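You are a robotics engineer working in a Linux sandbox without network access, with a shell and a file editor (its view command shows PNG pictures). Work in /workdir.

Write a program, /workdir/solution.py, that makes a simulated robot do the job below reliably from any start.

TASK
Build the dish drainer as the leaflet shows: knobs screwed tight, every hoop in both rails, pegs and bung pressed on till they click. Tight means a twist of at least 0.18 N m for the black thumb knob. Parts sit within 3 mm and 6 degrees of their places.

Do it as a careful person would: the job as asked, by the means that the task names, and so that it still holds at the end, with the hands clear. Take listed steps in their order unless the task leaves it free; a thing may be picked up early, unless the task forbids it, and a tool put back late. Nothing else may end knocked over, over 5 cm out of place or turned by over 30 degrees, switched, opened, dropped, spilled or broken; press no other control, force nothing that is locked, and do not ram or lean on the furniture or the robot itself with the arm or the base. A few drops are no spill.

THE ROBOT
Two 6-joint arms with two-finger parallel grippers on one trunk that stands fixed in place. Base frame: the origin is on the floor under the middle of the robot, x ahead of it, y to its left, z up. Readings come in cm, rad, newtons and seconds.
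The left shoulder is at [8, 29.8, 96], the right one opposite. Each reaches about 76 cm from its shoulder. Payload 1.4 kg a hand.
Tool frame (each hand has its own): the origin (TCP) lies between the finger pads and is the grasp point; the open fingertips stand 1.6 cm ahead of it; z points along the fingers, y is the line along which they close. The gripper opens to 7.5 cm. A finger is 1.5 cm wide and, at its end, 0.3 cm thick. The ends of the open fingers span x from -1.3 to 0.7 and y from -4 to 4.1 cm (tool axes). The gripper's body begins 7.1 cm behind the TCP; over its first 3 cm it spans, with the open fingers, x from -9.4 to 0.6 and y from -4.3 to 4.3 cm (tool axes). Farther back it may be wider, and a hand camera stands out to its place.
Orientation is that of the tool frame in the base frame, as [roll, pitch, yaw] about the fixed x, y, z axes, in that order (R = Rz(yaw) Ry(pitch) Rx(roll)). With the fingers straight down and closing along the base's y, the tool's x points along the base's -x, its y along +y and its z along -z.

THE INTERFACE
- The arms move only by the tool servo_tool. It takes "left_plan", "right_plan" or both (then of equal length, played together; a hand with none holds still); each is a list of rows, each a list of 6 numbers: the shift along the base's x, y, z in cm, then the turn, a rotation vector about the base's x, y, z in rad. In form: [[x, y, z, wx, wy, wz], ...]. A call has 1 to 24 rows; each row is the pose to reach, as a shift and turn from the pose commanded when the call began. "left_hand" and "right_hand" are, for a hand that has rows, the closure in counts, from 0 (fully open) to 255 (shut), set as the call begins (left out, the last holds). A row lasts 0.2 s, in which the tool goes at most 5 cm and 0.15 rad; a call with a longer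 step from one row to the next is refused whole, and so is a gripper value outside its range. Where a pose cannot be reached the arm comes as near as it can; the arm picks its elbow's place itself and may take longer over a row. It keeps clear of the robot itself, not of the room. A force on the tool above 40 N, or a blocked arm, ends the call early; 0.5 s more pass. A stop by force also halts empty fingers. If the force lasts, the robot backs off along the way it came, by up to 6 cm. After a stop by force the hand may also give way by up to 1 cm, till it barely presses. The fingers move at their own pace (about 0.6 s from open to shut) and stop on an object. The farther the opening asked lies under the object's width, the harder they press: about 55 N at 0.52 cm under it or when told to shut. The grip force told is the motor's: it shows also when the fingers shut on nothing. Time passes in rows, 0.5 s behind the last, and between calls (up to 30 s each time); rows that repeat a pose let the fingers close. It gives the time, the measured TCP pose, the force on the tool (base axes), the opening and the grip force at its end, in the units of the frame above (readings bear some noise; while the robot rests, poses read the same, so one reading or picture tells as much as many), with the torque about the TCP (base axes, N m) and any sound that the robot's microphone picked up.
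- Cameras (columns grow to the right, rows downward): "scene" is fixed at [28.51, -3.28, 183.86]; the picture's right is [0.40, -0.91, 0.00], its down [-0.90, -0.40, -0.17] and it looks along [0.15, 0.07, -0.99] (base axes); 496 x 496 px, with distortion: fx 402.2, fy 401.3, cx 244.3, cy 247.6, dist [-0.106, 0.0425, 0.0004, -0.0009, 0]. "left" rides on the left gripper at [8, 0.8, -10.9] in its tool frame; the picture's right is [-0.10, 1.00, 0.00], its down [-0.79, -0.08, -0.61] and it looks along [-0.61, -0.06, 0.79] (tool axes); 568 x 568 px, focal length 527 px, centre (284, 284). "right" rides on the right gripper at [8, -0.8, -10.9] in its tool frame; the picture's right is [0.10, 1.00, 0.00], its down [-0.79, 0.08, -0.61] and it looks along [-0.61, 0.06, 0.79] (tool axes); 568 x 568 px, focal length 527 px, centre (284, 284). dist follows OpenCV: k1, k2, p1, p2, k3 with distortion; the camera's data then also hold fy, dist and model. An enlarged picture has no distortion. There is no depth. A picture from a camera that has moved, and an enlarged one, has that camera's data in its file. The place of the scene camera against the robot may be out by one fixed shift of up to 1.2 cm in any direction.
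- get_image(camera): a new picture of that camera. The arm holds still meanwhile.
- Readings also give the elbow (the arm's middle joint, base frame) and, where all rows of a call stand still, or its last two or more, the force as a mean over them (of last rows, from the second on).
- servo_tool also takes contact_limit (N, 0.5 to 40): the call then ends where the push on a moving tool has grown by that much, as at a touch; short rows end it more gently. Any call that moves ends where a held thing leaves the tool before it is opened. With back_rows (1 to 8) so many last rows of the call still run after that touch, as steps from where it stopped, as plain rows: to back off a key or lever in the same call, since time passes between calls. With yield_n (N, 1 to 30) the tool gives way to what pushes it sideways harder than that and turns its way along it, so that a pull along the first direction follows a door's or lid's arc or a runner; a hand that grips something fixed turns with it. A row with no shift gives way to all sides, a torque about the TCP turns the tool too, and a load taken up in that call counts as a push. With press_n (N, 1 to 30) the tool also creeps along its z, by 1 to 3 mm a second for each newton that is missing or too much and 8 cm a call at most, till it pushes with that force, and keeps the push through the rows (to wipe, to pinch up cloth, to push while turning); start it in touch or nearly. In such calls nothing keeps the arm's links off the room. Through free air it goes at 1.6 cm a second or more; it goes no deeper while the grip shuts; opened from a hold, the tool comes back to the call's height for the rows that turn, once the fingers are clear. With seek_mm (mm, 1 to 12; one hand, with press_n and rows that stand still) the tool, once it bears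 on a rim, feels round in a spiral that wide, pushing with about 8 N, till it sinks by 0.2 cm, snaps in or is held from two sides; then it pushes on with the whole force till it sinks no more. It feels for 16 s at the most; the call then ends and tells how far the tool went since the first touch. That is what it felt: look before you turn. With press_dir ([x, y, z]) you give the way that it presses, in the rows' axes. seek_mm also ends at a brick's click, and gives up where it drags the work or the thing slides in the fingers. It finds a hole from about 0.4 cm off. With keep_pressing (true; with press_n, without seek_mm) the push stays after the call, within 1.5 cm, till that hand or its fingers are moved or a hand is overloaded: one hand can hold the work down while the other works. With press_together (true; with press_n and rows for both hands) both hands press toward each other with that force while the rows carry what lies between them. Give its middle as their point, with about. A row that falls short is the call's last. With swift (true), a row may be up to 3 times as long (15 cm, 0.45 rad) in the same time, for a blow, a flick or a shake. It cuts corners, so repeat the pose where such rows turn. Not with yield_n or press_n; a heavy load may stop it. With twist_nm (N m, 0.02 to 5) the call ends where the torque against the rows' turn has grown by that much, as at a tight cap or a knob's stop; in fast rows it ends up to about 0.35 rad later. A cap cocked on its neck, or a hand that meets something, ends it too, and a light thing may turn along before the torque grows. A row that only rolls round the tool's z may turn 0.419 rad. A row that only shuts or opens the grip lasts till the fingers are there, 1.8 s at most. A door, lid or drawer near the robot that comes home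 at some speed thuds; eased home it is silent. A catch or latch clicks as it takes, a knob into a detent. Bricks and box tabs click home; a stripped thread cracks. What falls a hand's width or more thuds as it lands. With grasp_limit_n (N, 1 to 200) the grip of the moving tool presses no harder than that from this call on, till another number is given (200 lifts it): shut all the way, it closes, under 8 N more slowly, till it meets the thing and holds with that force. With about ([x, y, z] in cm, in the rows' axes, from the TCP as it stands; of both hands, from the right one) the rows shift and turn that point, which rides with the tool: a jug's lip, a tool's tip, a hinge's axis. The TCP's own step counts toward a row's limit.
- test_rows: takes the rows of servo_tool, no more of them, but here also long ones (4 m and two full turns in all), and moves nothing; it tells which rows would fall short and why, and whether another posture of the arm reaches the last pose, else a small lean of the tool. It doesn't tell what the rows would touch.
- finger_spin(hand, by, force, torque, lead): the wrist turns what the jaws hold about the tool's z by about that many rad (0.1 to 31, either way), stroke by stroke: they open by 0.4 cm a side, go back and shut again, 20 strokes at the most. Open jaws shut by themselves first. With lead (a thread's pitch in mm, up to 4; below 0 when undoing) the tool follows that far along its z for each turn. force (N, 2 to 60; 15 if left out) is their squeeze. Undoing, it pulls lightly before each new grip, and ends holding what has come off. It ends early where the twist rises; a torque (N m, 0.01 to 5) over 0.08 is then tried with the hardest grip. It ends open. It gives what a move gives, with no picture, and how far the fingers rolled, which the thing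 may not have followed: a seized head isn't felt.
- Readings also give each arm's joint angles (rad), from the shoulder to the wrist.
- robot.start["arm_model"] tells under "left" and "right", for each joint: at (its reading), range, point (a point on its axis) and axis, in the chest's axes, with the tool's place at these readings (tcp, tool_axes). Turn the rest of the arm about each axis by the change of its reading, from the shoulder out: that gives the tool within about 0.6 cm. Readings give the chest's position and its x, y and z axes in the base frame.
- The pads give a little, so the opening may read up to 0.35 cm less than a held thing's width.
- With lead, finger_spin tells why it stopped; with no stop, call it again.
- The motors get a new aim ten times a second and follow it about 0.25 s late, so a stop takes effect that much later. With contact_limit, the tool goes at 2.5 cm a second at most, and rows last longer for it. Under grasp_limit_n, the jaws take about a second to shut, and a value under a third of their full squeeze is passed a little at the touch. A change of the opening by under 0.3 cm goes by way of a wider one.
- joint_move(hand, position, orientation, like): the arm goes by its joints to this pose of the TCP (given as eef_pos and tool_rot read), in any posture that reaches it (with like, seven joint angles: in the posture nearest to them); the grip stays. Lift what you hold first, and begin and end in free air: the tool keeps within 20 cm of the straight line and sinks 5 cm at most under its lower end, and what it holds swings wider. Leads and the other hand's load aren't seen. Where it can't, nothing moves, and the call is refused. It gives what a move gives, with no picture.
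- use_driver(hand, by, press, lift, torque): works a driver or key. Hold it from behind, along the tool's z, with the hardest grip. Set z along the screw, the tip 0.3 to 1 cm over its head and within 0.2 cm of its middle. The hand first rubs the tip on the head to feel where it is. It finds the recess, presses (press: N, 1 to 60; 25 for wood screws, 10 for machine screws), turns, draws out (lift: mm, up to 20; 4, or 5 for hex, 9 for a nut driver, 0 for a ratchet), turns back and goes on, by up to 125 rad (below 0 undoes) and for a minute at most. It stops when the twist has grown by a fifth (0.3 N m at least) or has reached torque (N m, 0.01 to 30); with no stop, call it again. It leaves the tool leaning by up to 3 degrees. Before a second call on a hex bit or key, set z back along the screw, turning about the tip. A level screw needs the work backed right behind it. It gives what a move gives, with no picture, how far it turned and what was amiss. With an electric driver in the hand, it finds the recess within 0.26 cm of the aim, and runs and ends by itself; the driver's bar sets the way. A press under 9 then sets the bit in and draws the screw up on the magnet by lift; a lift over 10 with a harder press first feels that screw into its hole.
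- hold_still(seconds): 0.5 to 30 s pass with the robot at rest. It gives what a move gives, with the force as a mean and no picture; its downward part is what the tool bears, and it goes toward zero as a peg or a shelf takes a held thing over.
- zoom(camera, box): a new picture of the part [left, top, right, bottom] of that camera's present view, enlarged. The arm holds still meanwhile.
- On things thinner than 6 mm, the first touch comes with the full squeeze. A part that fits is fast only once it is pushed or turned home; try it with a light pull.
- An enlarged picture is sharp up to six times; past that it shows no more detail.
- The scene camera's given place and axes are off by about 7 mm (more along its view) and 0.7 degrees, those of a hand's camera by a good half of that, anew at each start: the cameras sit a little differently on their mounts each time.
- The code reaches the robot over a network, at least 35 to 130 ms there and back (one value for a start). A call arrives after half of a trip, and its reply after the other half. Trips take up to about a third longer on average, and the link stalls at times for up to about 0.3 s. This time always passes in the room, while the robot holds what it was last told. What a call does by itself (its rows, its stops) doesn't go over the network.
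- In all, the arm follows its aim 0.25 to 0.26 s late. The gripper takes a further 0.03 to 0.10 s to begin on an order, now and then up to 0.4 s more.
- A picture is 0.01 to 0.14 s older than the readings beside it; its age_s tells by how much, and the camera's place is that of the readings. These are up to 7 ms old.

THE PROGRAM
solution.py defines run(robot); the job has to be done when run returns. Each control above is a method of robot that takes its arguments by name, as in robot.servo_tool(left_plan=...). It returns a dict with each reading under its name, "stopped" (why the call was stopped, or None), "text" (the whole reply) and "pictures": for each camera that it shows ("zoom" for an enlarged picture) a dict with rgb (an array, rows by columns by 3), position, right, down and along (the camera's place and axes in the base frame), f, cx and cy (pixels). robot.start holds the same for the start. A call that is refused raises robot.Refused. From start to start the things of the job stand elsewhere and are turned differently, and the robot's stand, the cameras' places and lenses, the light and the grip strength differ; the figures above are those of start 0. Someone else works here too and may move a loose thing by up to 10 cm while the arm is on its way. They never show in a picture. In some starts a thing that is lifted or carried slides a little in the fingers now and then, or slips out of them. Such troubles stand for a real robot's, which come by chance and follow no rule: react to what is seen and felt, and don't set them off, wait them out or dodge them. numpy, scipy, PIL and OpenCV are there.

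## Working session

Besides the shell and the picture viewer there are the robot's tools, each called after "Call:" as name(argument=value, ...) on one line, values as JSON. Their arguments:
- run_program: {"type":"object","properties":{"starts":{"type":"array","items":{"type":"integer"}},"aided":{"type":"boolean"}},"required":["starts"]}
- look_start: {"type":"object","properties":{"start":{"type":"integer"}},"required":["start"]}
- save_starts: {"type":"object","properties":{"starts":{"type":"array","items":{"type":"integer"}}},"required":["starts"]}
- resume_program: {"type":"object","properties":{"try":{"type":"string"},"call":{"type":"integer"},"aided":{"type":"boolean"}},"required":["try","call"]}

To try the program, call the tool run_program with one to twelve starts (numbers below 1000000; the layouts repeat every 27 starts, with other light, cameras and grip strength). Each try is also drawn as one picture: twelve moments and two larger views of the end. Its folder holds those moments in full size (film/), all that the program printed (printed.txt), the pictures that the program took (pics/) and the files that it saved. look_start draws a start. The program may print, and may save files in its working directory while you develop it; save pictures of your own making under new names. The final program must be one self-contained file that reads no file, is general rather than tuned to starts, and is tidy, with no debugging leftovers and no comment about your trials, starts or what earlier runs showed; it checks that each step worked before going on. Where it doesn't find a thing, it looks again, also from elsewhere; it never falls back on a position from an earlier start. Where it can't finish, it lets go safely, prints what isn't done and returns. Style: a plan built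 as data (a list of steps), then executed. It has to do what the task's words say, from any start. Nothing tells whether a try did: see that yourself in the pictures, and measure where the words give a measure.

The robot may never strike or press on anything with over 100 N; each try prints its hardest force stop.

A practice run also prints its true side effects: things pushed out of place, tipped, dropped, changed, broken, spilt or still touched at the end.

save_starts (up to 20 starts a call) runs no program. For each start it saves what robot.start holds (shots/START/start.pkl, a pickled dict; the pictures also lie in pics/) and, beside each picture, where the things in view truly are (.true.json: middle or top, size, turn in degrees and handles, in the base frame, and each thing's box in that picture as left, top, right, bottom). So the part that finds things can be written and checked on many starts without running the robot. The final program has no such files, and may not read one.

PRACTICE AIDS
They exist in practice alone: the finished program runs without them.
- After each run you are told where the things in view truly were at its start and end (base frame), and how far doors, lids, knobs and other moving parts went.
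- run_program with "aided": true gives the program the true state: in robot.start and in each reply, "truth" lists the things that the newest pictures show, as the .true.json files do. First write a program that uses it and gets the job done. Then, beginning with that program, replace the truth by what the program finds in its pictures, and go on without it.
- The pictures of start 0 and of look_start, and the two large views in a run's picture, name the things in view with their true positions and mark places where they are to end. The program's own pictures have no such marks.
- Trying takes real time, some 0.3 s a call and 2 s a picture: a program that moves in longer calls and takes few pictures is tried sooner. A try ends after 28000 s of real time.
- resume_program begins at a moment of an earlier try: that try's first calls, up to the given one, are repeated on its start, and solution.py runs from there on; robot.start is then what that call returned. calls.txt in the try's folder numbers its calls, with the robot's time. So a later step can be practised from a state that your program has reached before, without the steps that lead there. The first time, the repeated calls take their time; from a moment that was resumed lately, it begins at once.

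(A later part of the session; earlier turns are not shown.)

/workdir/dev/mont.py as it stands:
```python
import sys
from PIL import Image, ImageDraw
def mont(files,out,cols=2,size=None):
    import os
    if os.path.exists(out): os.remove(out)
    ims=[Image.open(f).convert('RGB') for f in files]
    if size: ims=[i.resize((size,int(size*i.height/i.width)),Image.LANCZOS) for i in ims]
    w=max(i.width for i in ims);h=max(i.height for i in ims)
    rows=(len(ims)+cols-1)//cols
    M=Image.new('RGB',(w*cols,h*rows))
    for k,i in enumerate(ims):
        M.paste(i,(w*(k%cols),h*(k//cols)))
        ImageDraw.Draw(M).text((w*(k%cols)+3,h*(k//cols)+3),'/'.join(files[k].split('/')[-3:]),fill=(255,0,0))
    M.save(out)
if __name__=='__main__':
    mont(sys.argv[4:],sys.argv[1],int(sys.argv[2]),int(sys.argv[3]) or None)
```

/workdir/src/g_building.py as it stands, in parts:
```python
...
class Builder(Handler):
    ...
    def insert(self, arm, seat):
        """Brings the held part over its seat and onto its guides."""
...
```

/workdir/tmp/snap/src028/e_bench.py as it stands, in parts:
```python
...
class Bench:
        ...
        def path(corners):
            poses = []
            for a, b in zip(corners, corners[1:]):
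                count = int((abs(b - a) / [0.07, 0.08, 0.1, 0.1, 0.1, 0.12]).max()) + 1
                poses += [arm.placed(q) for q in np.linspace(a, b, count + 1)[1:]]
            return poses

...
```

Call:
look_start(start=1043)

```text
time_s: 0.0
left_eef_pos: [31.9, 10.48, 96.23]
left_tool_rot: [3.138, 0.01, 3.133]
left_contact_force: [-0.7, -0.6, 0.2]
left_torque: [-0.01, 0.01, -0.01]
left_gripper_width: 7.48
left_grasp_force: 0.0
left_joint angles: [0.578, 0.335, 0.0, 1.501, 1.299, 1.58, 0.567]
left_elbow: [14.8, 24.24, 120.96]
right_eef_pos: [37.87, -19.64, 96.27]
right_tool_rot: [3.133, 0.005, -3.133]
right_contact_force: [-1.0, 0.3, -1.5]
right_torque: [0.04, -0.03, 0.02]
right_gripper_width: 7.51
right_grasp_force: 0.1
right_joint angles: [0.276, 0.401, 0.0, 1.408, 1.323, 1.564, 0.267]
right_elbow: [17.84, -26.6, 120.32]
chest position: [-0.01, 0.01, 96.0]
chest axes: [[1.0, 0.0, 0.0], [0.0, 1.0, 0.0], [0.0, 0.0, 1.0]]
pictures: runs/047_start1043/pics/000_scene.png, runs/047_start1043/pics/000_right.png, runs/047_start1043/pics/000_left.png
```

```bash
cd /workdir && python dev/mont.py tmp/a.png 2 800 runs/046_start1043/pics/000_scene.png runs/046_start1043/pics/010_zoom.png; head -30 runs/046_start1043/calls.txt | cut -c1-200; ls runs/046_start1043/pics | grep zoom | grep png; ls shots | wc -l
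```

```text
1 0.8 s joint_move
2 6.2 s servo_tool
3 10.2 s servo_tool
4 11.0 s joint_move
5 14.3 s servo_tool
6 14.4 s zoom
7 16.4 s zoom
8 16.5 s zoom
9 18.0 s servo_tool
10 18.8 s joint_move
11 24.2 s servo_tool
12 29.6 s servo_tool
13 29.6 s get_image
14 32.1 s servo_tool
15 36.7 s servo_tool
16 36.8 s get_image
17 40.0 s servo_tool
18 44.2 s servo_tool
19 44.2 s get_image
20 47.2 s servo_tool
21 52.6 s servo_tool
22 55.4 s servo_tool
23 55.4 s get_image
24 58.3 s servo_tool
25 63.8 s servo_tool
26 64.9 s servo_tool
27 65.0 s get_image
28 67.1 s servo_tool
29 70.7 s servo_tool
30 70.8 s get_image
008_zoom.png
009_zoom.png
010_zoom.png
125_zoom.png
126_zoom.png
127_zoom.png
128_zoom.png
129_zoom.png
130_zoom.png
132_zoom.png
133_zoom.png
97
```

View /workdir/tmp/a.png

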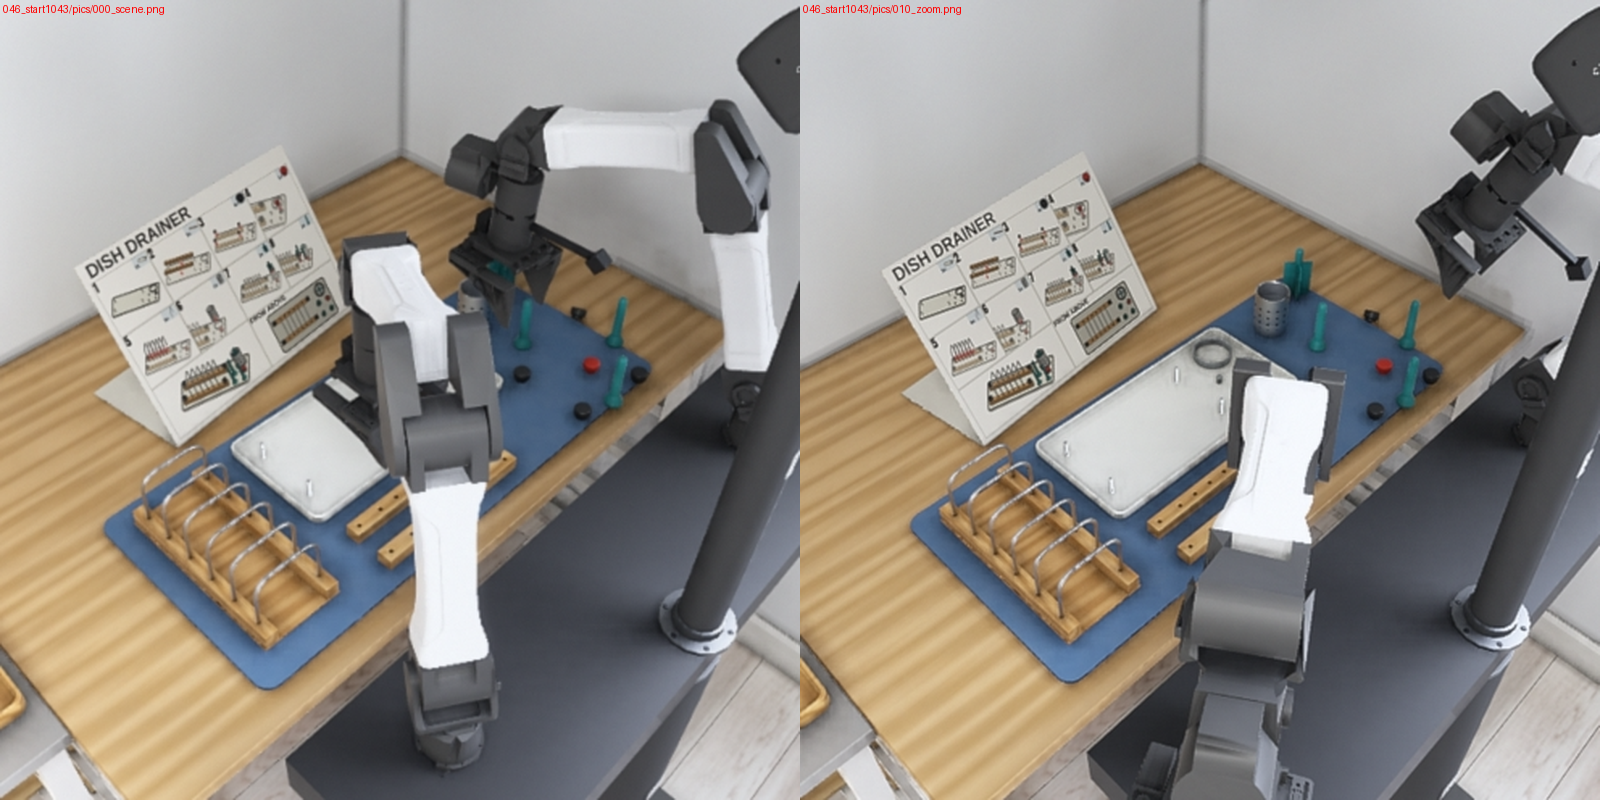

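```bash
cd /workdir && python - <<'E'
import glob,re,sys
sys.path.insert(0,'dev')
from mont import mont
fs=sorted(glob.glob('runs/046_start1043/pics/*_right.png'),key=lambda f:int(f.split('/')[-1].split('_')[0]))
fs=[f for f in fs if 134<int(f.split('/')[-1].split('_')[0])<560]
print(len(fs))
mont(fs[:80],'tmp/a.png',10,200)
E
```

```text
55
```

View /workdir/tmp/a.png

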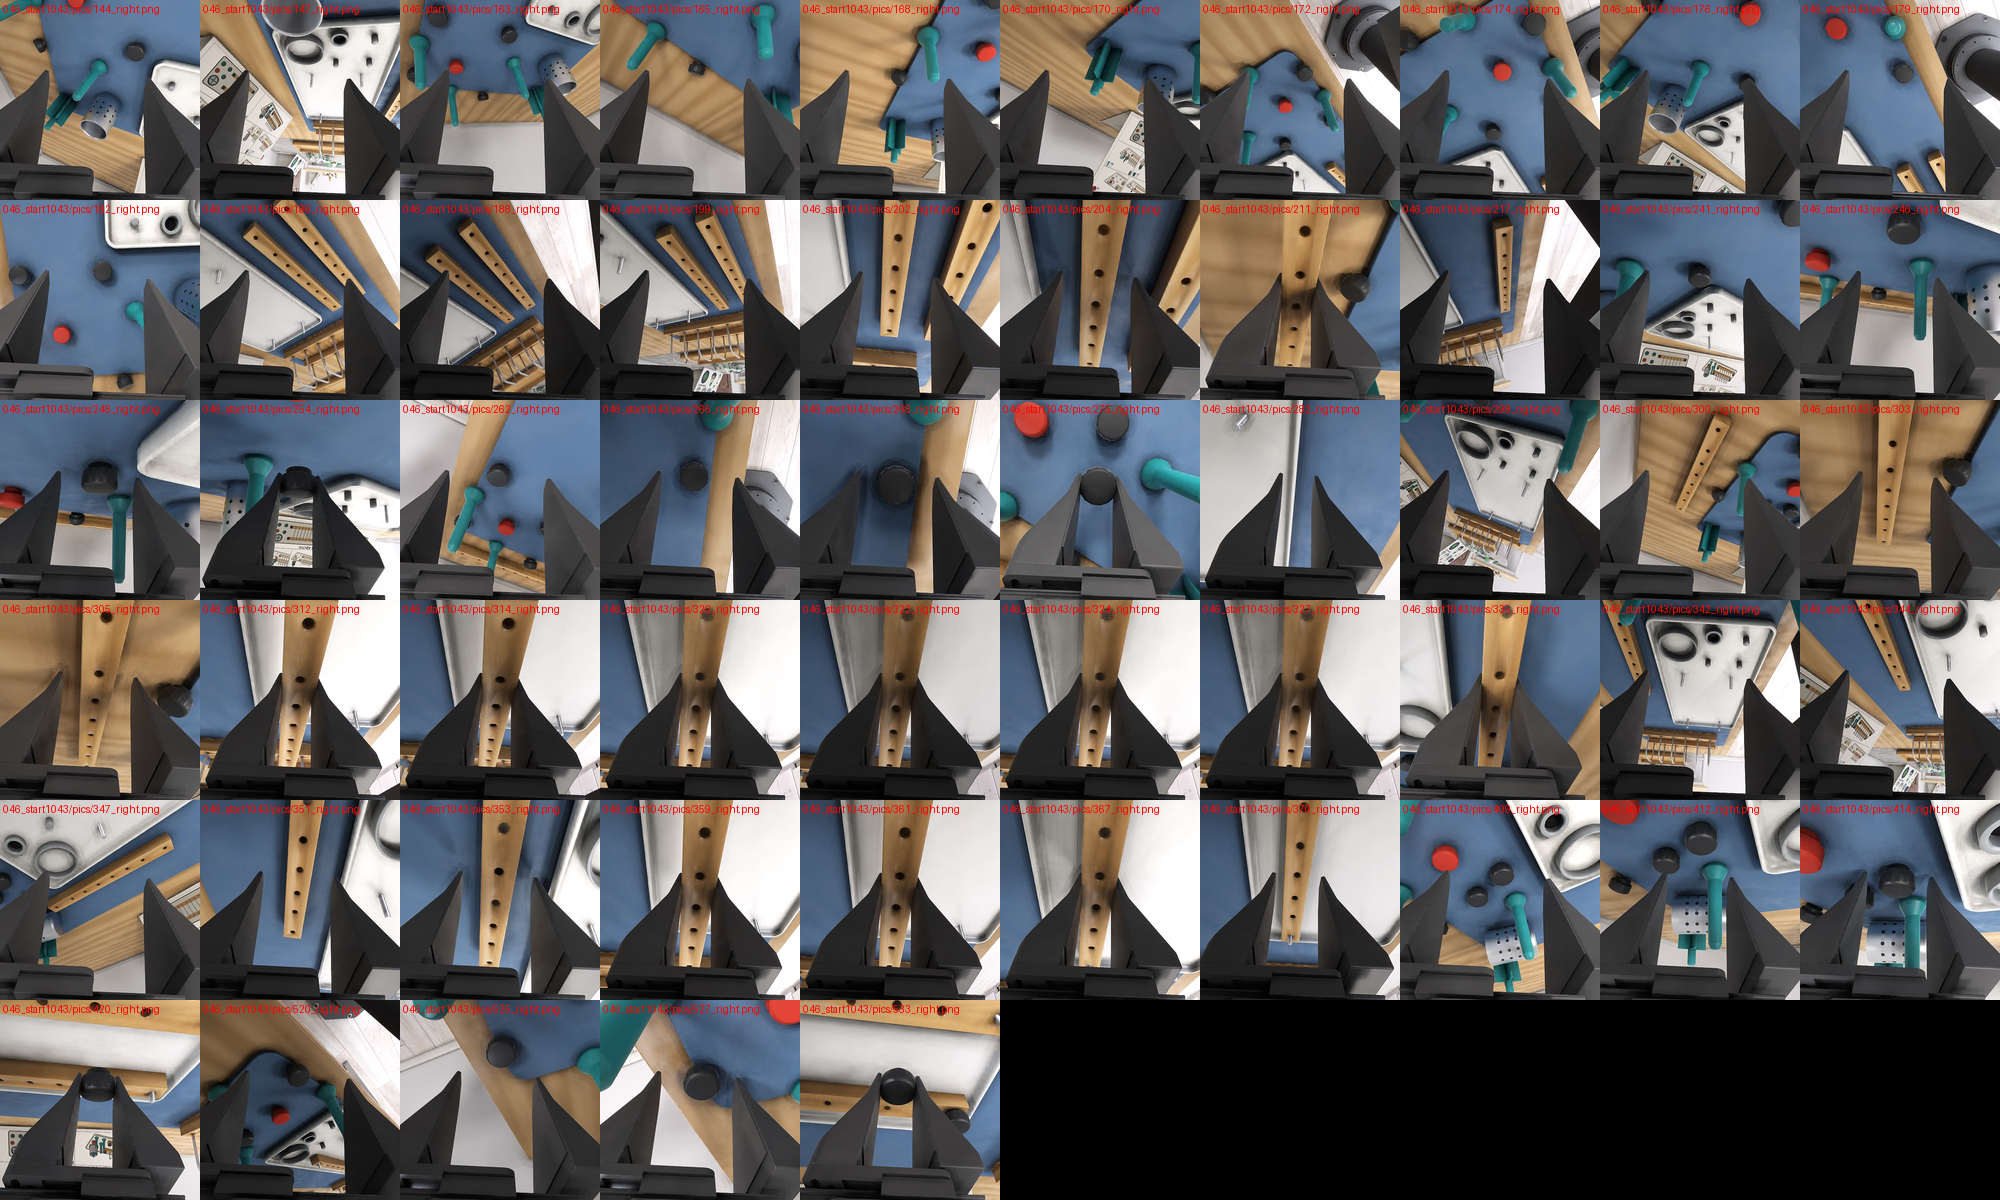

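```bash
cd /workdir && P=runs/046_start1043/pics; python dev/mont.py tmp/a.png 3 568 $P/327_right.png $P/335_right.png $P/342_right.png $P/344_right.png $P/347_right.png $P/409_right.png; python - <<'E'
import glob,re,sys
sys.path.insert(0,'dev')
from mont import mont
fs=sorted(glob.glob('runs/046_start1043/pics/*_right.png'),key=lambda f:int(f.split('/')[-1].split('_')[0]))
fs=[f for f in fs if 1000<int(f.split('/')[-1].split('_')[0])]
print(len(fs))
mont(fs[:60],'tmp/b.png',10,200)
E
sed -n 72,240p src/e_bench.py
```

```text
140
    def gap(self, shape, T, ignore=(), enough=3.0):
        """The least room between a shape and what is on and round the table."""
        skin = apply(T, shape.skin)
        low, high = skin.min(0) - enough, skin.max(0) + enough
        least = min([enough] + [solid.distance(skin).min() for solid in self.furniture.values()
                                if not solid.beyond(low, high)])
        for thing in self.things:
            at = thing.pose[:3, 3]
            if least > 0 and thing not in ignore and norm(at - np.clip(at, low, high)) < thing.shape.radius:
                relative = inv(T) @ thing.pose
                least = shape.distance(apply(relative, thing.shape.skin), least)
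                if least < 1.0:
                    least = thing.shape.distance(apply(inv(relative), shape.corners), least)
        return least

    def floor_gap(self, shape, T, margin=0.0):
        if self.mat is None:
            return np.inf
        skin = apply(T, shape.skin)
        return (skin - self.on_ground(skin, margin))[:, 2].min()

    def wrist_gap(self, arm, tool):
        """The room round an arm's wrist, and between its end and where the other arm waits."""
        wrist = arm.frames(tool)[3]
        y = sum(other.chain.foot[1] + other.errors[FOOT][1] for other in self.arms if other is not arm)
        points = np.r_[apply(tool, whole_hand(OPEN).corners), apply(wrist, WRIST_MOTORS.corners)]
        return min(BERTH.distance(points - y * Y).min(), self.gap(WRIST_MOTORS, wrist, [arm.held]),
                   self.floor_gap(WRIST_MOTORS, wrist))

    def arm_gap(self, arm, tool):
        moving = [(whole_hand(round(arm.opening, 1)), tool)]
        if arm.held:
            moving.append((arm.held.shape, tool @ arm.hold))
        gaps = [min(self.gap(*each, [arm.held]), self.floor_gap(*each)) for each in moving]
        return min(self.wrist_gap(arm, tool), *gaps)

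    def routes(self, arm, start, goal, detours):
        """Ways between two poses: over ever greater heights or, as detours, drawn by lot."""
        def lifted(tool, height):
            q = arm.angles(raised(tool, max(height - tool[2, 3], 0)))
            limits = arm.chain.limits + [0.06, -0.06]
            return np.clip(np.clip(q, *limits.T), *(limits.T + arm.errors[OFFSETS]))

        for rise in self.lots.uniform(6, 28, 100) if detours else (0, 3, 6, 10, 14, 20, 28):
            height = min(start[2, 3], goal[2, 3]) + rise
            first, last = (lifted(pose(self.lots.normal(0, 3 * detours, 3)) @ end, height) for end in (start, goal))
            middle = [np.where(self.lots.random(6) < 0.5, first, last)] if detours else []
            if middle and arm.chain.outreach(*middle) < 9:
                continue
            corners, poses = [arm.angles(start), first, *middle, last, arm.angles(goal)], []
            for a, b in zip(corners, corners[1:]):
                count = int((abs(b - a) / [0.07, 0.08, 0.1, 0.1, 0.1, 0.12]).max()) + 1
                poses += [arm.placed(q) for q in np.linspace(a, b, count + 1)[1:]]
            yield poses

    def travel(self, arm, goal, rest=3):
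        """Goes to a pose by the lowest way that is clear."""
        def tightness(poses):
            """Less than the usual room will do only next to a tight start or goal."""
            total = 0
            for tool in poses:
                wish = min([2.5] + [gap + 0.3 * norm(change(end, tool) * [1, 1, 1, 8, 8, 8]) for end, gap in ends])
                gap = self.arm_gap(arm, tool) + 0.3
                if gap < min(wish, 0.8):
                    return np.inf
                total += max(wish - gap, 0)
            return total

        ends = [(end, self.arm_gap(arm, end)) for end in (arm.aim, goal)]
        least, best = np.inf, None
        for detours in (False, True):
            for poses in self.routes(arm, arm.aim, goal, detours):
                if least and (cost := tightness(poses)) < least:
                    least, best = cost, poses
            if best:
                arm.play(best, rest)
                return
        raise Trouble(f"the {arm.side} arm has no clear way")

    def home(self, arm, yaw):
        return pose(arm.chain.foot + arm.errors[FOOT], rot(Z * yaw * DEG)) @ pose((16, 0, 8), downward(0, 20))

    def choose_home(self, arm, most):
        """Lets an arm wait turned to the left, away from the wall, if it hides the table from the fixed camera."""
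        eye = np.array(self.link.robot.start["pictures"]["scene"]["position"])
        table = grid(np.array([55, 0, HIGHEST_TABLE]), 15, 30, 3)
        arm.waiting_yaw = min(range(0, most + 1, 20), key=lambda yaw: 0.08 * yaw / most
                              + hidden(eye, table, arm_bodies(arm, self.home(arm, yaw))).mean())

    def park(self, arm):
        home = self.home(arm, arm.waiting_yaw)
        if norm(change(arm.aim, home)) > 0.5:
            self.travel(arm, home, rest=0)

    def scene_view(self, points=None):
        """An enlarged picture from the fixed camera, of some points or of all it sees."""
        size = len(self.link.robot.start["pictures"]["scene"]["rgb"])
        box = [0, 0, size, size] if points is None else self.whole_scene.box_round(points)
        picture = self.link.picture("scene", box)
        bodies = [body for arm in self.arms for body in arm_bodies(arm, arm.tool)]
        return View(picture, self.scene_error @ camera_of(picture), bodies, self.scene_balance)

    def base_in(self, view):
        """The best fit of the base, anywhere in reach, and the enlarged view that confirms it."""
        def merit(found):
            return found.support * min(found.count, 60)

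        places = np.array(list(itertools.product(range(30, 80), range(-35, 35), (70, 75, 80))), float)
        stances = [turn(Z * yaw * DEG) for yaw in range(0, 360, 5)]
        rough = max((fit(BASE, T, [view], (1, 1, 3, 0.7, 0.7, 3))
                     for T in search(BASE, view, stances, places, 0.7, 12)), key=merit).pose
        view = self.scene_view(apply(rough, circle(HALF_LENGTH + 4, 0)))
        return max((fit(BASE, rough @ turn(Z * yaw), [view], (0.6, 0.6, 1.5, 0.5, 0.5, 1))
                    for yaw in (0, np.pi)), key=merit), view

    def find_base(self):
        self.whole_scene = self.scene_view()
        for points in (None, *(circle(30, HIGHEST_TABLE, 52, y) for y in (0, 20, -20))):
            found, view = self.base_in(self.whole_scene if points is None else self.scene_view(points))
            if found.support > 0.35 and found.count > 60:
                break
        else:
            raise Trouble("the base is not to be seen")
        self.scene_balance = self.scene_balance * view.whitening(apply(found.pose, WHITE_FLOOR))
        level = turn(swing(found.pose[:3, 2], Z), found.pose[:3, 3])
        self.scene_error = level @ self.scene_error
        self.base = Thing(BASE, level @ found.pose)
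        self.things = [self.base]
        self.whole_scene = self.scene_view()
        x, _, z = self.base.pose[:3, 3]
        self.furniture["leaflet"] = block((x + 14, 150), (-150, 150), (0, z + 35))

    def viewpoints(self, arm, targets, distance, count, lean=1.0):
        """Clear poses, drawn by lot, from which the hand camera faces one of the targets."""
        found = []
        for _ in range(40 * count):
            axes = downward(*self.lots.uniform((-110, -30, -30), (110, 40, 30)) * lean)
            target = targets[self.lots.integers(len(targets))]
            tool = pose(target - axes @ apply(arm.mount, distance * unit(Z - 0.15 * Y)), axes)
            if arm.room(tool) > 0.15 and self.arm_gap(arm, tool) > 2.5:
                found.append(tool)
            if len(found) == count:
                break
        return found

    def find_fingers(self, arm, picture):
        """Notes where the camera sits on the hand, from how it sees the fingers; tells whether they were seen."""
        view, hand = View(picture, arm.mount), hand_shape(round(arm.opening, 2))
        guesses = [np.eye(4)] + [
            fit(hand, pose(along * view.camera[:3, 2]), [view], np.full(6, 0.35), frame=pose(view.eye)).pose
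            for along in (0, -0.8, 0.8, -1.6, 1.6)]
        found = max((fit(hand, guess, [view], np.full(6, 0.12), frame=pose(view.eye)) for guess in guesses),
                    key=lambda found: found.support - norm(rotvec(found.pose)) / (10 * DEG))
        if found.support > 0.65:
            arm.note(None, inv(found.pose) @ view.camera, found.information, 0.05)
            arm.calibrate()
        return found.support > 0.65

    def calibrate(self, arm):
        """Finds the errors of an arm's readings by looking at the base from many sides."""
        base, used, fingers_seen = self.base.pose, [np.zeros(6)], 0
        arm.sightings = []
        for k in range(20):
            first = len(used) == 1
            targets = apply(base, [(0, 0, 0)] if first else [(0, y, 0) for y in (-13, -8, 0, 8, 13)])
            options = self.viewpoints(arm, targets, 42 if first else (34, 38, 31)[k % 3], 25, 0.4 if first else 1)
            if not options:
                continue
            tool = max(options, key=lambda T: norm((arm.angles(T) - used) * [2, 1, 1, 1, 2, 1], axis=1).min())
```

View /workdir/tmp/a.png

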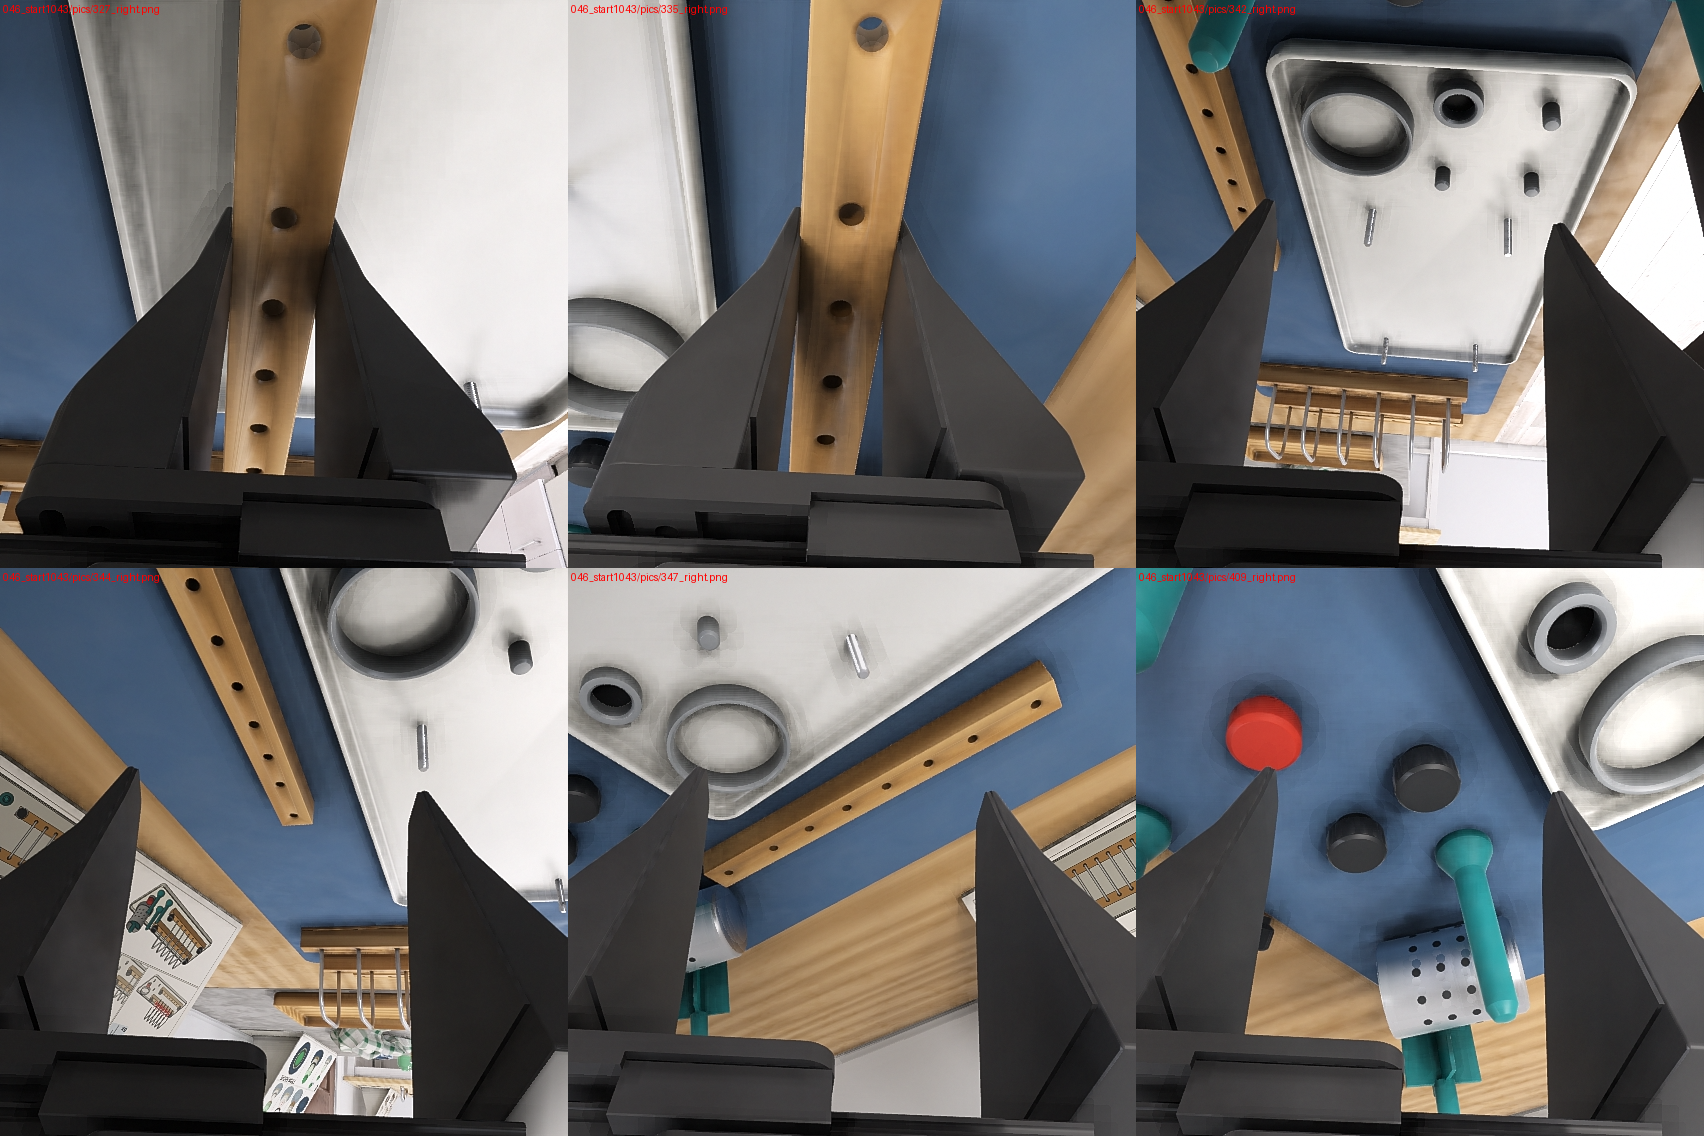

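View /workdir/tmp/b.png

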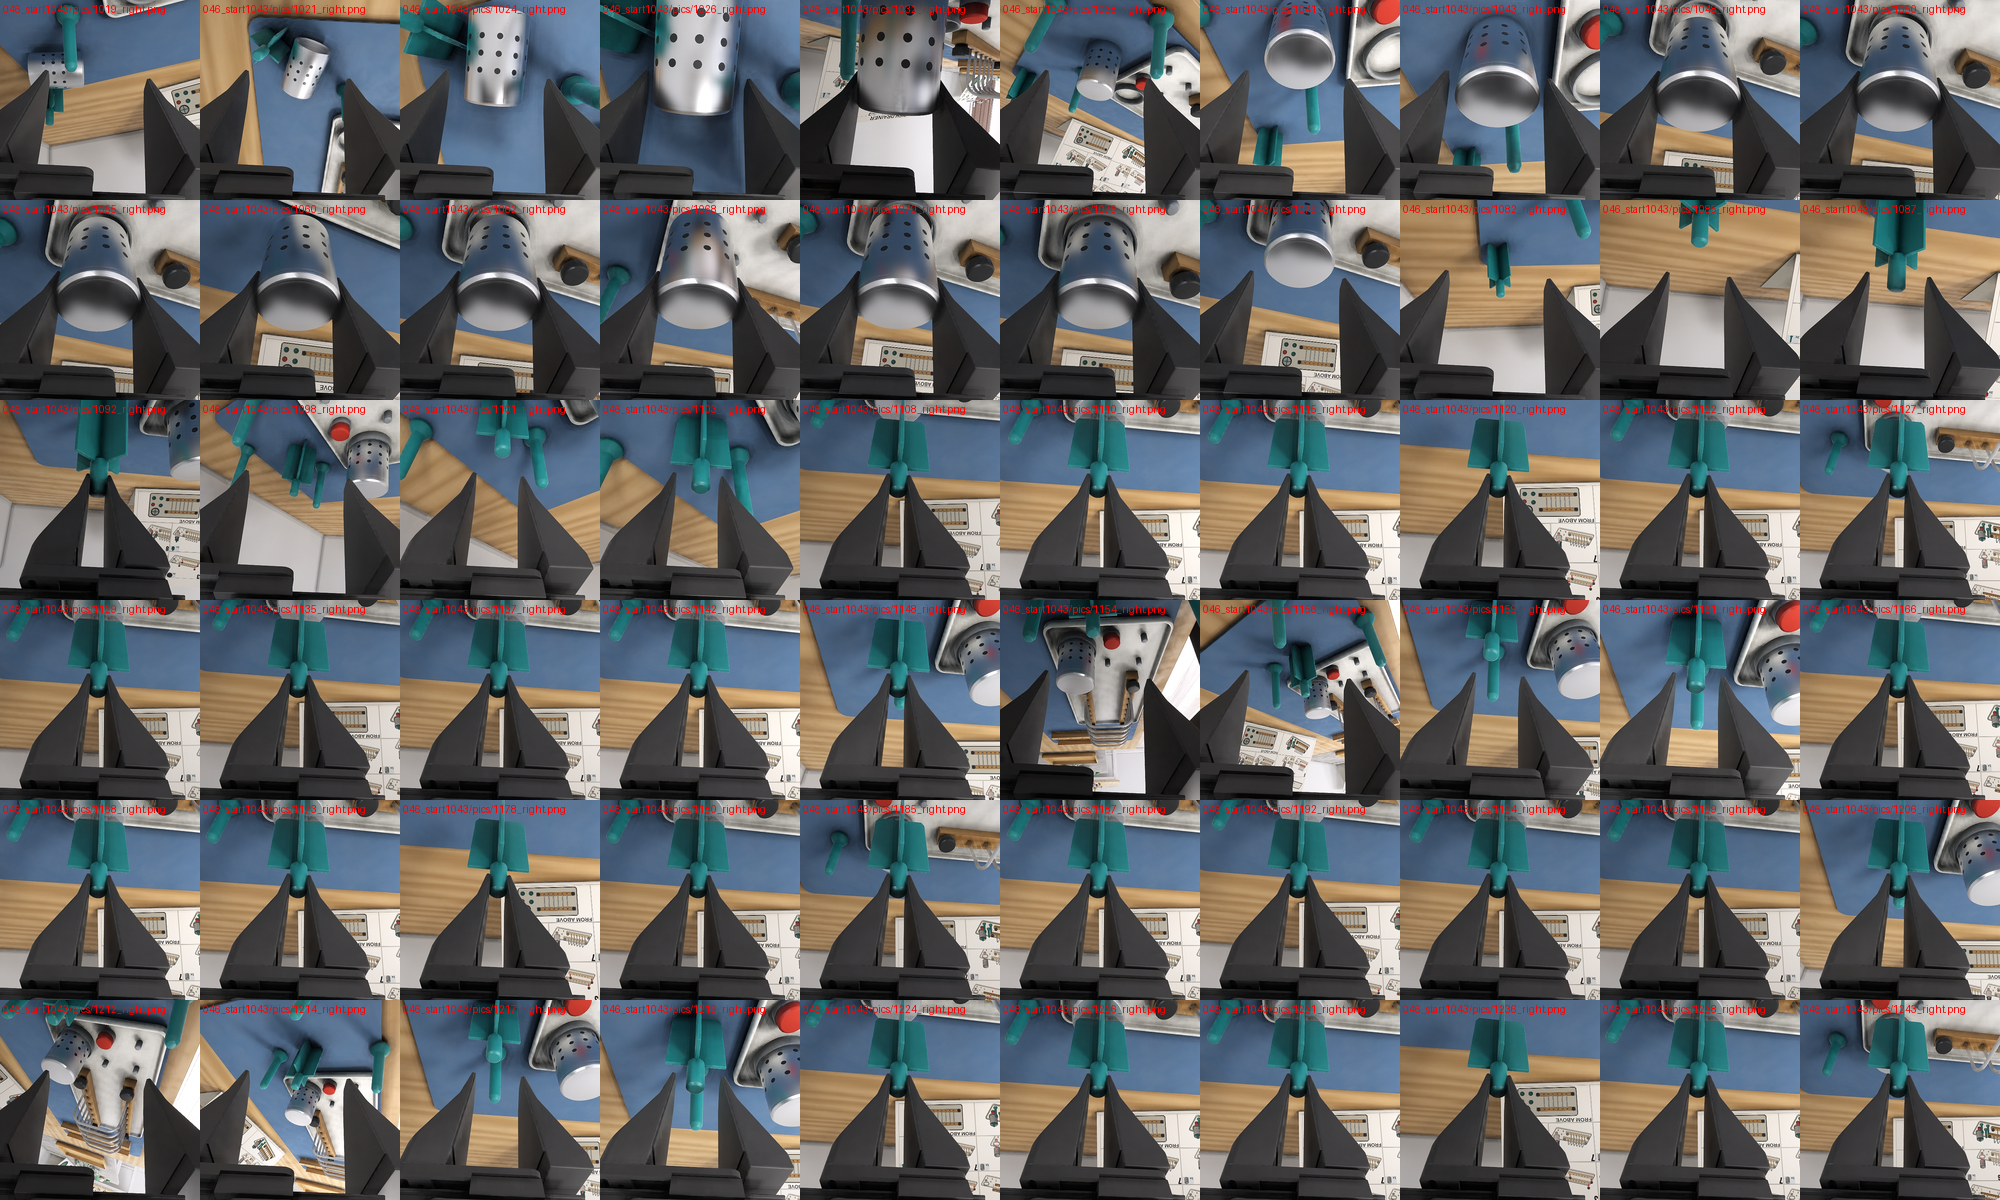

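```bash
cd /workdir && sed -n 1,150p src/b_vision.py; cat build.py; cat dev/lib.py | head -60; cat runs/046_start1043/pics/1021_right.json; sed -n 268,292p src/f_handling.py
```

```text
# ---------------------------------------------------------------- pictures

Fit = namedtuple("Fit", "pose information support count lengthwise")


def camera_of(picture):
    axes = np.array([picture[name] for name in ("right", "down", "along")]).T
    return pose(picture["position"], Rotation.from_matrix(axes).as_matrix())


class View:
    """A picture with the pose of its camera and the robot's own bodies in it."""

    def __init__(self, picture, camera, hidden_by=(), balance=1.0):
        self.raw, self.balance = picture["rgb"], balance
        self.f = picture["f"]
        self.centre = np.array([picture["cx"], picture["cy"]]) - 0.5
        self.size = np.array(self.raw.shape[1::-1])
        self.camera = camera
        self.hidden_by = list(hidden_by)
        self.cues = {}

    @cached_property
    def rgb(self):
        return cv2.GaussianBlur((self.raw * self.balance).astype(np.float32), (0, 0), 0.7)

    @property
    def eye(self):
        return self.camera[:3, 3]

    def depth(self, points):
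        return (points - self.eye) @ self.camera[:3, 2]

    def project(self, points):
        local = (points - self.eye) @ self.camera[:3, :3]
        return local[..., :2] / np.maximum(local[..., 2:], 0.1) * self.f + self.centre

    def shows(self, points, border=3):
        pixels = self.project(points)
        return ((pixels > border) & (pixels < self.size - 1 - border)).all(-1)

    def cue(self, name):
        """A picture in which the named material is brighter than its surroundings."""
        if name not in self.cues:
            r, g, b = cv2.split(np.log(self.rgb + 12))
            self.cues[name] = {
                "any": lambda: cv2.merge([r, g, b]),
                "light": lambda: (2 * r + g + b) / 4,
                "dark": lambda: -np.maximum(r, b),
                "wood": lambda: 0.8 * r - 0.6 * b,
                "teal": lambda: g - r - np.maximum(b - g, 0),
                "red": lambda: (r - g) / 2,
                "blue": lambda: (b - r) / 2,
                "grey": lambda: -abs(r - b) / 2,
            }[name]()
        return self.cues[name]

    def colours(self, points):
        u, v = np.clip(self.project(points).round().astype(int), 0, self.size - 1).T
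        return self.rgb[v, u]

    def whitening(self, points):
        """The gains that take the colour cast out of points that are known to be white."""
        seen = self.shows(points) & ~hidden(self.eye, points, self.hidden_by)
        white = np.median(self.colours(points[seen]), axis=0) if seen.any() else np.ones(3)
        return white.mean() / white

    def has_colour(self, name, points):
        """Whether the picture has the colour of the named material at each point."""
        r, g, b = np.log(self.colours(points) + 12).T
        usual = np.log(np.median(self.rgb[:self.size[1] * 2 // 3:8, ::8].max(2)) + 12)
        return self.shows(points, 0) & {
            "wood": (r - b > 0.35) & (r - g < 0.55),
            "teal": (g - r > 0.35) & (b - g < 0.14),
            "red": r - g > 0.65,
            "black": (np.maximum(r, b) < usual - 0.3) & (abs(r - b) < 0.4),
            "steel": abs(r - b) < 0.35,
            None: True,
        }[name]

    def edge_maps(self, cue, reach):
        """For twelve directions, at half size: whether the cue falls that way within reach."""
        if (cue, reach) not in self.cues:
            image = cv2.GaussianBlur(self.cue(cue), (0, 0), 0.5 + reach / 12)
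            du, dv = (cv2.Sobel(image, -1, *order).reshape(*image.shape[:2], -1) / -4
                      for order in ((1, 0), (0, 1)))
            maps = np.zeros((12, *(self.size[::-1] + 1) // 2), np.uint8)
            for k, (c, s, _) in enumerate(circle(1, 0, count=12).tolist()):
                fall, aside = du * c + dv * s, abs(du * s - dv * c).max(2)
                fall = np.maximum((abs(fall) if cue == "any" else fall).max(2) - 1.5 * aside, 0)
                weight = (255 * fall ** 2 / (fall ** 2 + 0.07 ** 2)).astype(np.uint8)
                weight = cv2.dilate(weight, np.ones((2 * reach + 1,) * 2, np.uint8))
                maps[k, 1:-1, 1:-1] = cv2.blur(weight, (reach | 1,) * 2)[::2, ::2][1:-1, 1:-1]
            self.cues[cue, reach] = maps
        return self.cues[cue, reach]

    def unbounded(self):
        """The same camera with no border to its picture and nothing in its way."""
        wide = copy.copy(self)
        wide.centre, wide.size, wide.hidden_by = self.centre + 3000, self.size + 6000, []
        return wide

    def box_round(self, points):
        """The square part of the picture that shows the points."""
        pixels = self.project(np.asarray(points))
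        side = min(max(np.ptp(pixels, axis=0).max(), self.size[0] / 6), self.size.min())
        corner = np.clip((pixels.min(0) + pixels.max(0) - side) / 2, 0, self.size - side).astype(int)
        return [*corner.tolist(), *(corner + int(side)).tolist()]

    def sample(self, image, pixels):
        pixels = pixels.astype(np.float32)
        return cv2.remap(image, pixels[..., 0], pixels[..., 1], cv2.INTER_LINEAR,
                         borderMode=cv2.BORDER_REPLICATE)

    def edges_near(self, cue, pixels, normals, span, keep=4):
        """Offsets along each normal, and weights, of the edges where the cue falls."""
        line = pixels[:, None] + normals[:, None] * np.arange(-span - 2, span + 3)[:, None]
        side = normals[:, None, ::-1] * [1.2, -1.2]
        colour, value = (sum(self.sample(image, line + side * k) for k in (-1, 0, 1)) / 3
                         for image in (self.rgb, self.cue(cue)))
        slope = norm(colour[:, :-2] - colour[:, 2:], axis=2)
        left, mid, right = slope[:, :-2], slope[:, 1:-1], slope[:, 2:]
        offset = 0.5 * (left - right) / np.minimum(left - 2 * mid + right, -1e-6)
        offset = np.clip(offset, -1, 1) + np.arange(-span, span + 1)
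        fall = value[:, 1:-3] - value[:, 3:-1]
        fall = norm(fall, axis=2) / 1.5 if cue == "any" else np.maximum(fall, 0)
        fall = fall * ((mid >= left) & (mid > right))
        weight = fall ** 2 / (fall ** 2 + 0.06 ** 2)
        weight *= fall / (maximum_filter1d(fall, 9, axis=1) + 1e-6)
        best = np.argsort(-weight, axis=1)[:, :keep]
        return np.take_along_axis(offset, best, 1), np.take_along_axis(weight, best, 1)


def hidden(eye, points, bodies, reach=1.0):
    """Which points are covered by bodies, given as (solid, pose, margin)."""
    covered = np.zeros(len(points), bool)
    sight = unit(points - eye)
    for solid, T, margin in bodies:
        to_middle = apply(T, solid.middle) - eye
        off_line = to_middle @ to_middle - (sight @ to_middle) ** 2
        near = (off_line < (solid.radius + margin + 0.1) ** 2) & ~covered
        if near.any():
            back = inv(T)
            covered[near] = solid.crossed(apply(back, eye), apply(back, points[near]),
                                          margin, reach)
    return covered


def outline(view, points):
    """Samples of the outline of a convex set of points: places and outward normals."""
import glob,sys
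s=''.join(open(f).read() for f in sorted(glob.glob('/workdir/src/*.py')))
if sys.argv[1:]!=['final']:
    import base64
    s+=''.join('\n'+(f'STATE={base64.b64encode(open(f,"rb").read())}' if f.endswith('.pkl') else open(f).read()) for f in sys.argv[1:])+open('/workdir/dev/harness.py').read()
open('/workdir/solution.py','w').write(s.rstrip()+'\n');compile(s,'s','exec')
import os;os.environ["OPENBLAS_NUM_THREADS"]="1"
import glob,pickle,sys,time
def load(g,which='abcdefghij'):
    for f in sorted(glob.glob('/workdir/src/*.py')):
        if f.split('/')[-1][0] in which: exec(compile(open(f).read(),f,'exec'),g)
    g['np'].set_printoptions(suppress=True,precision=2,linewidth=170)
    exec(compile(open('/workdir/dev/draw.py').read(),'draw','exec'),g)
{"position": [50.8, -49.4, 105.33], "right": [-0.9928, -0.0055, -0.1195], "down": [-0.0646, 0.8652, 0.4973], "along": [0.1007, 0.5014, -0.8593], "f": 526.6, "cx": 284.0, "cy": 284.0, "age_s": 0.035}                found += self.holds(thing, part.grips, self.arms, skew * DEG)
        return sorted(found, key=lambda move: move.cost)

    def plan_move(self, thing, holds, ends, rise=HOVER, spare=0.25):
        """The best move that takes a thing, by one of some holds, to one of some poses; or None."""
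        best = None
        for hold in holds:
            if best and hold.cost > best.cost - 1:
                break
            cost, end = self.reach(hold.arm, thing, hold.grip, ends, hold.grip.release, rise, [thing], spare)
            if end is not None and (not best or hold.cost + cost < best.cost):
                best = hold._replace(cost=hold.cost + cost, end=end)
        return best

    def grasp(self, thing, move):
        arm, grip, approach = move.arm, move.grip, move.approach.tool
        thing.pose = thing.origin = move.start
        thing.misses.append(move.start @ approach)
        self.call_on(arm)
        arm.set_opening(move.opening)
        self.travel(arm, hovering(thing.shape, thing.pose, thing.pose @ approach))
        self.track(thing, self.look_out(arm, thing), 0.25)
        tool = thing.pose @ approach
        high = hovering(thing.shape, thing.pose, tool)
        arm.play([high] * 2 + between(high, backed(tool, 0.3), 0.5), rest=3)
```

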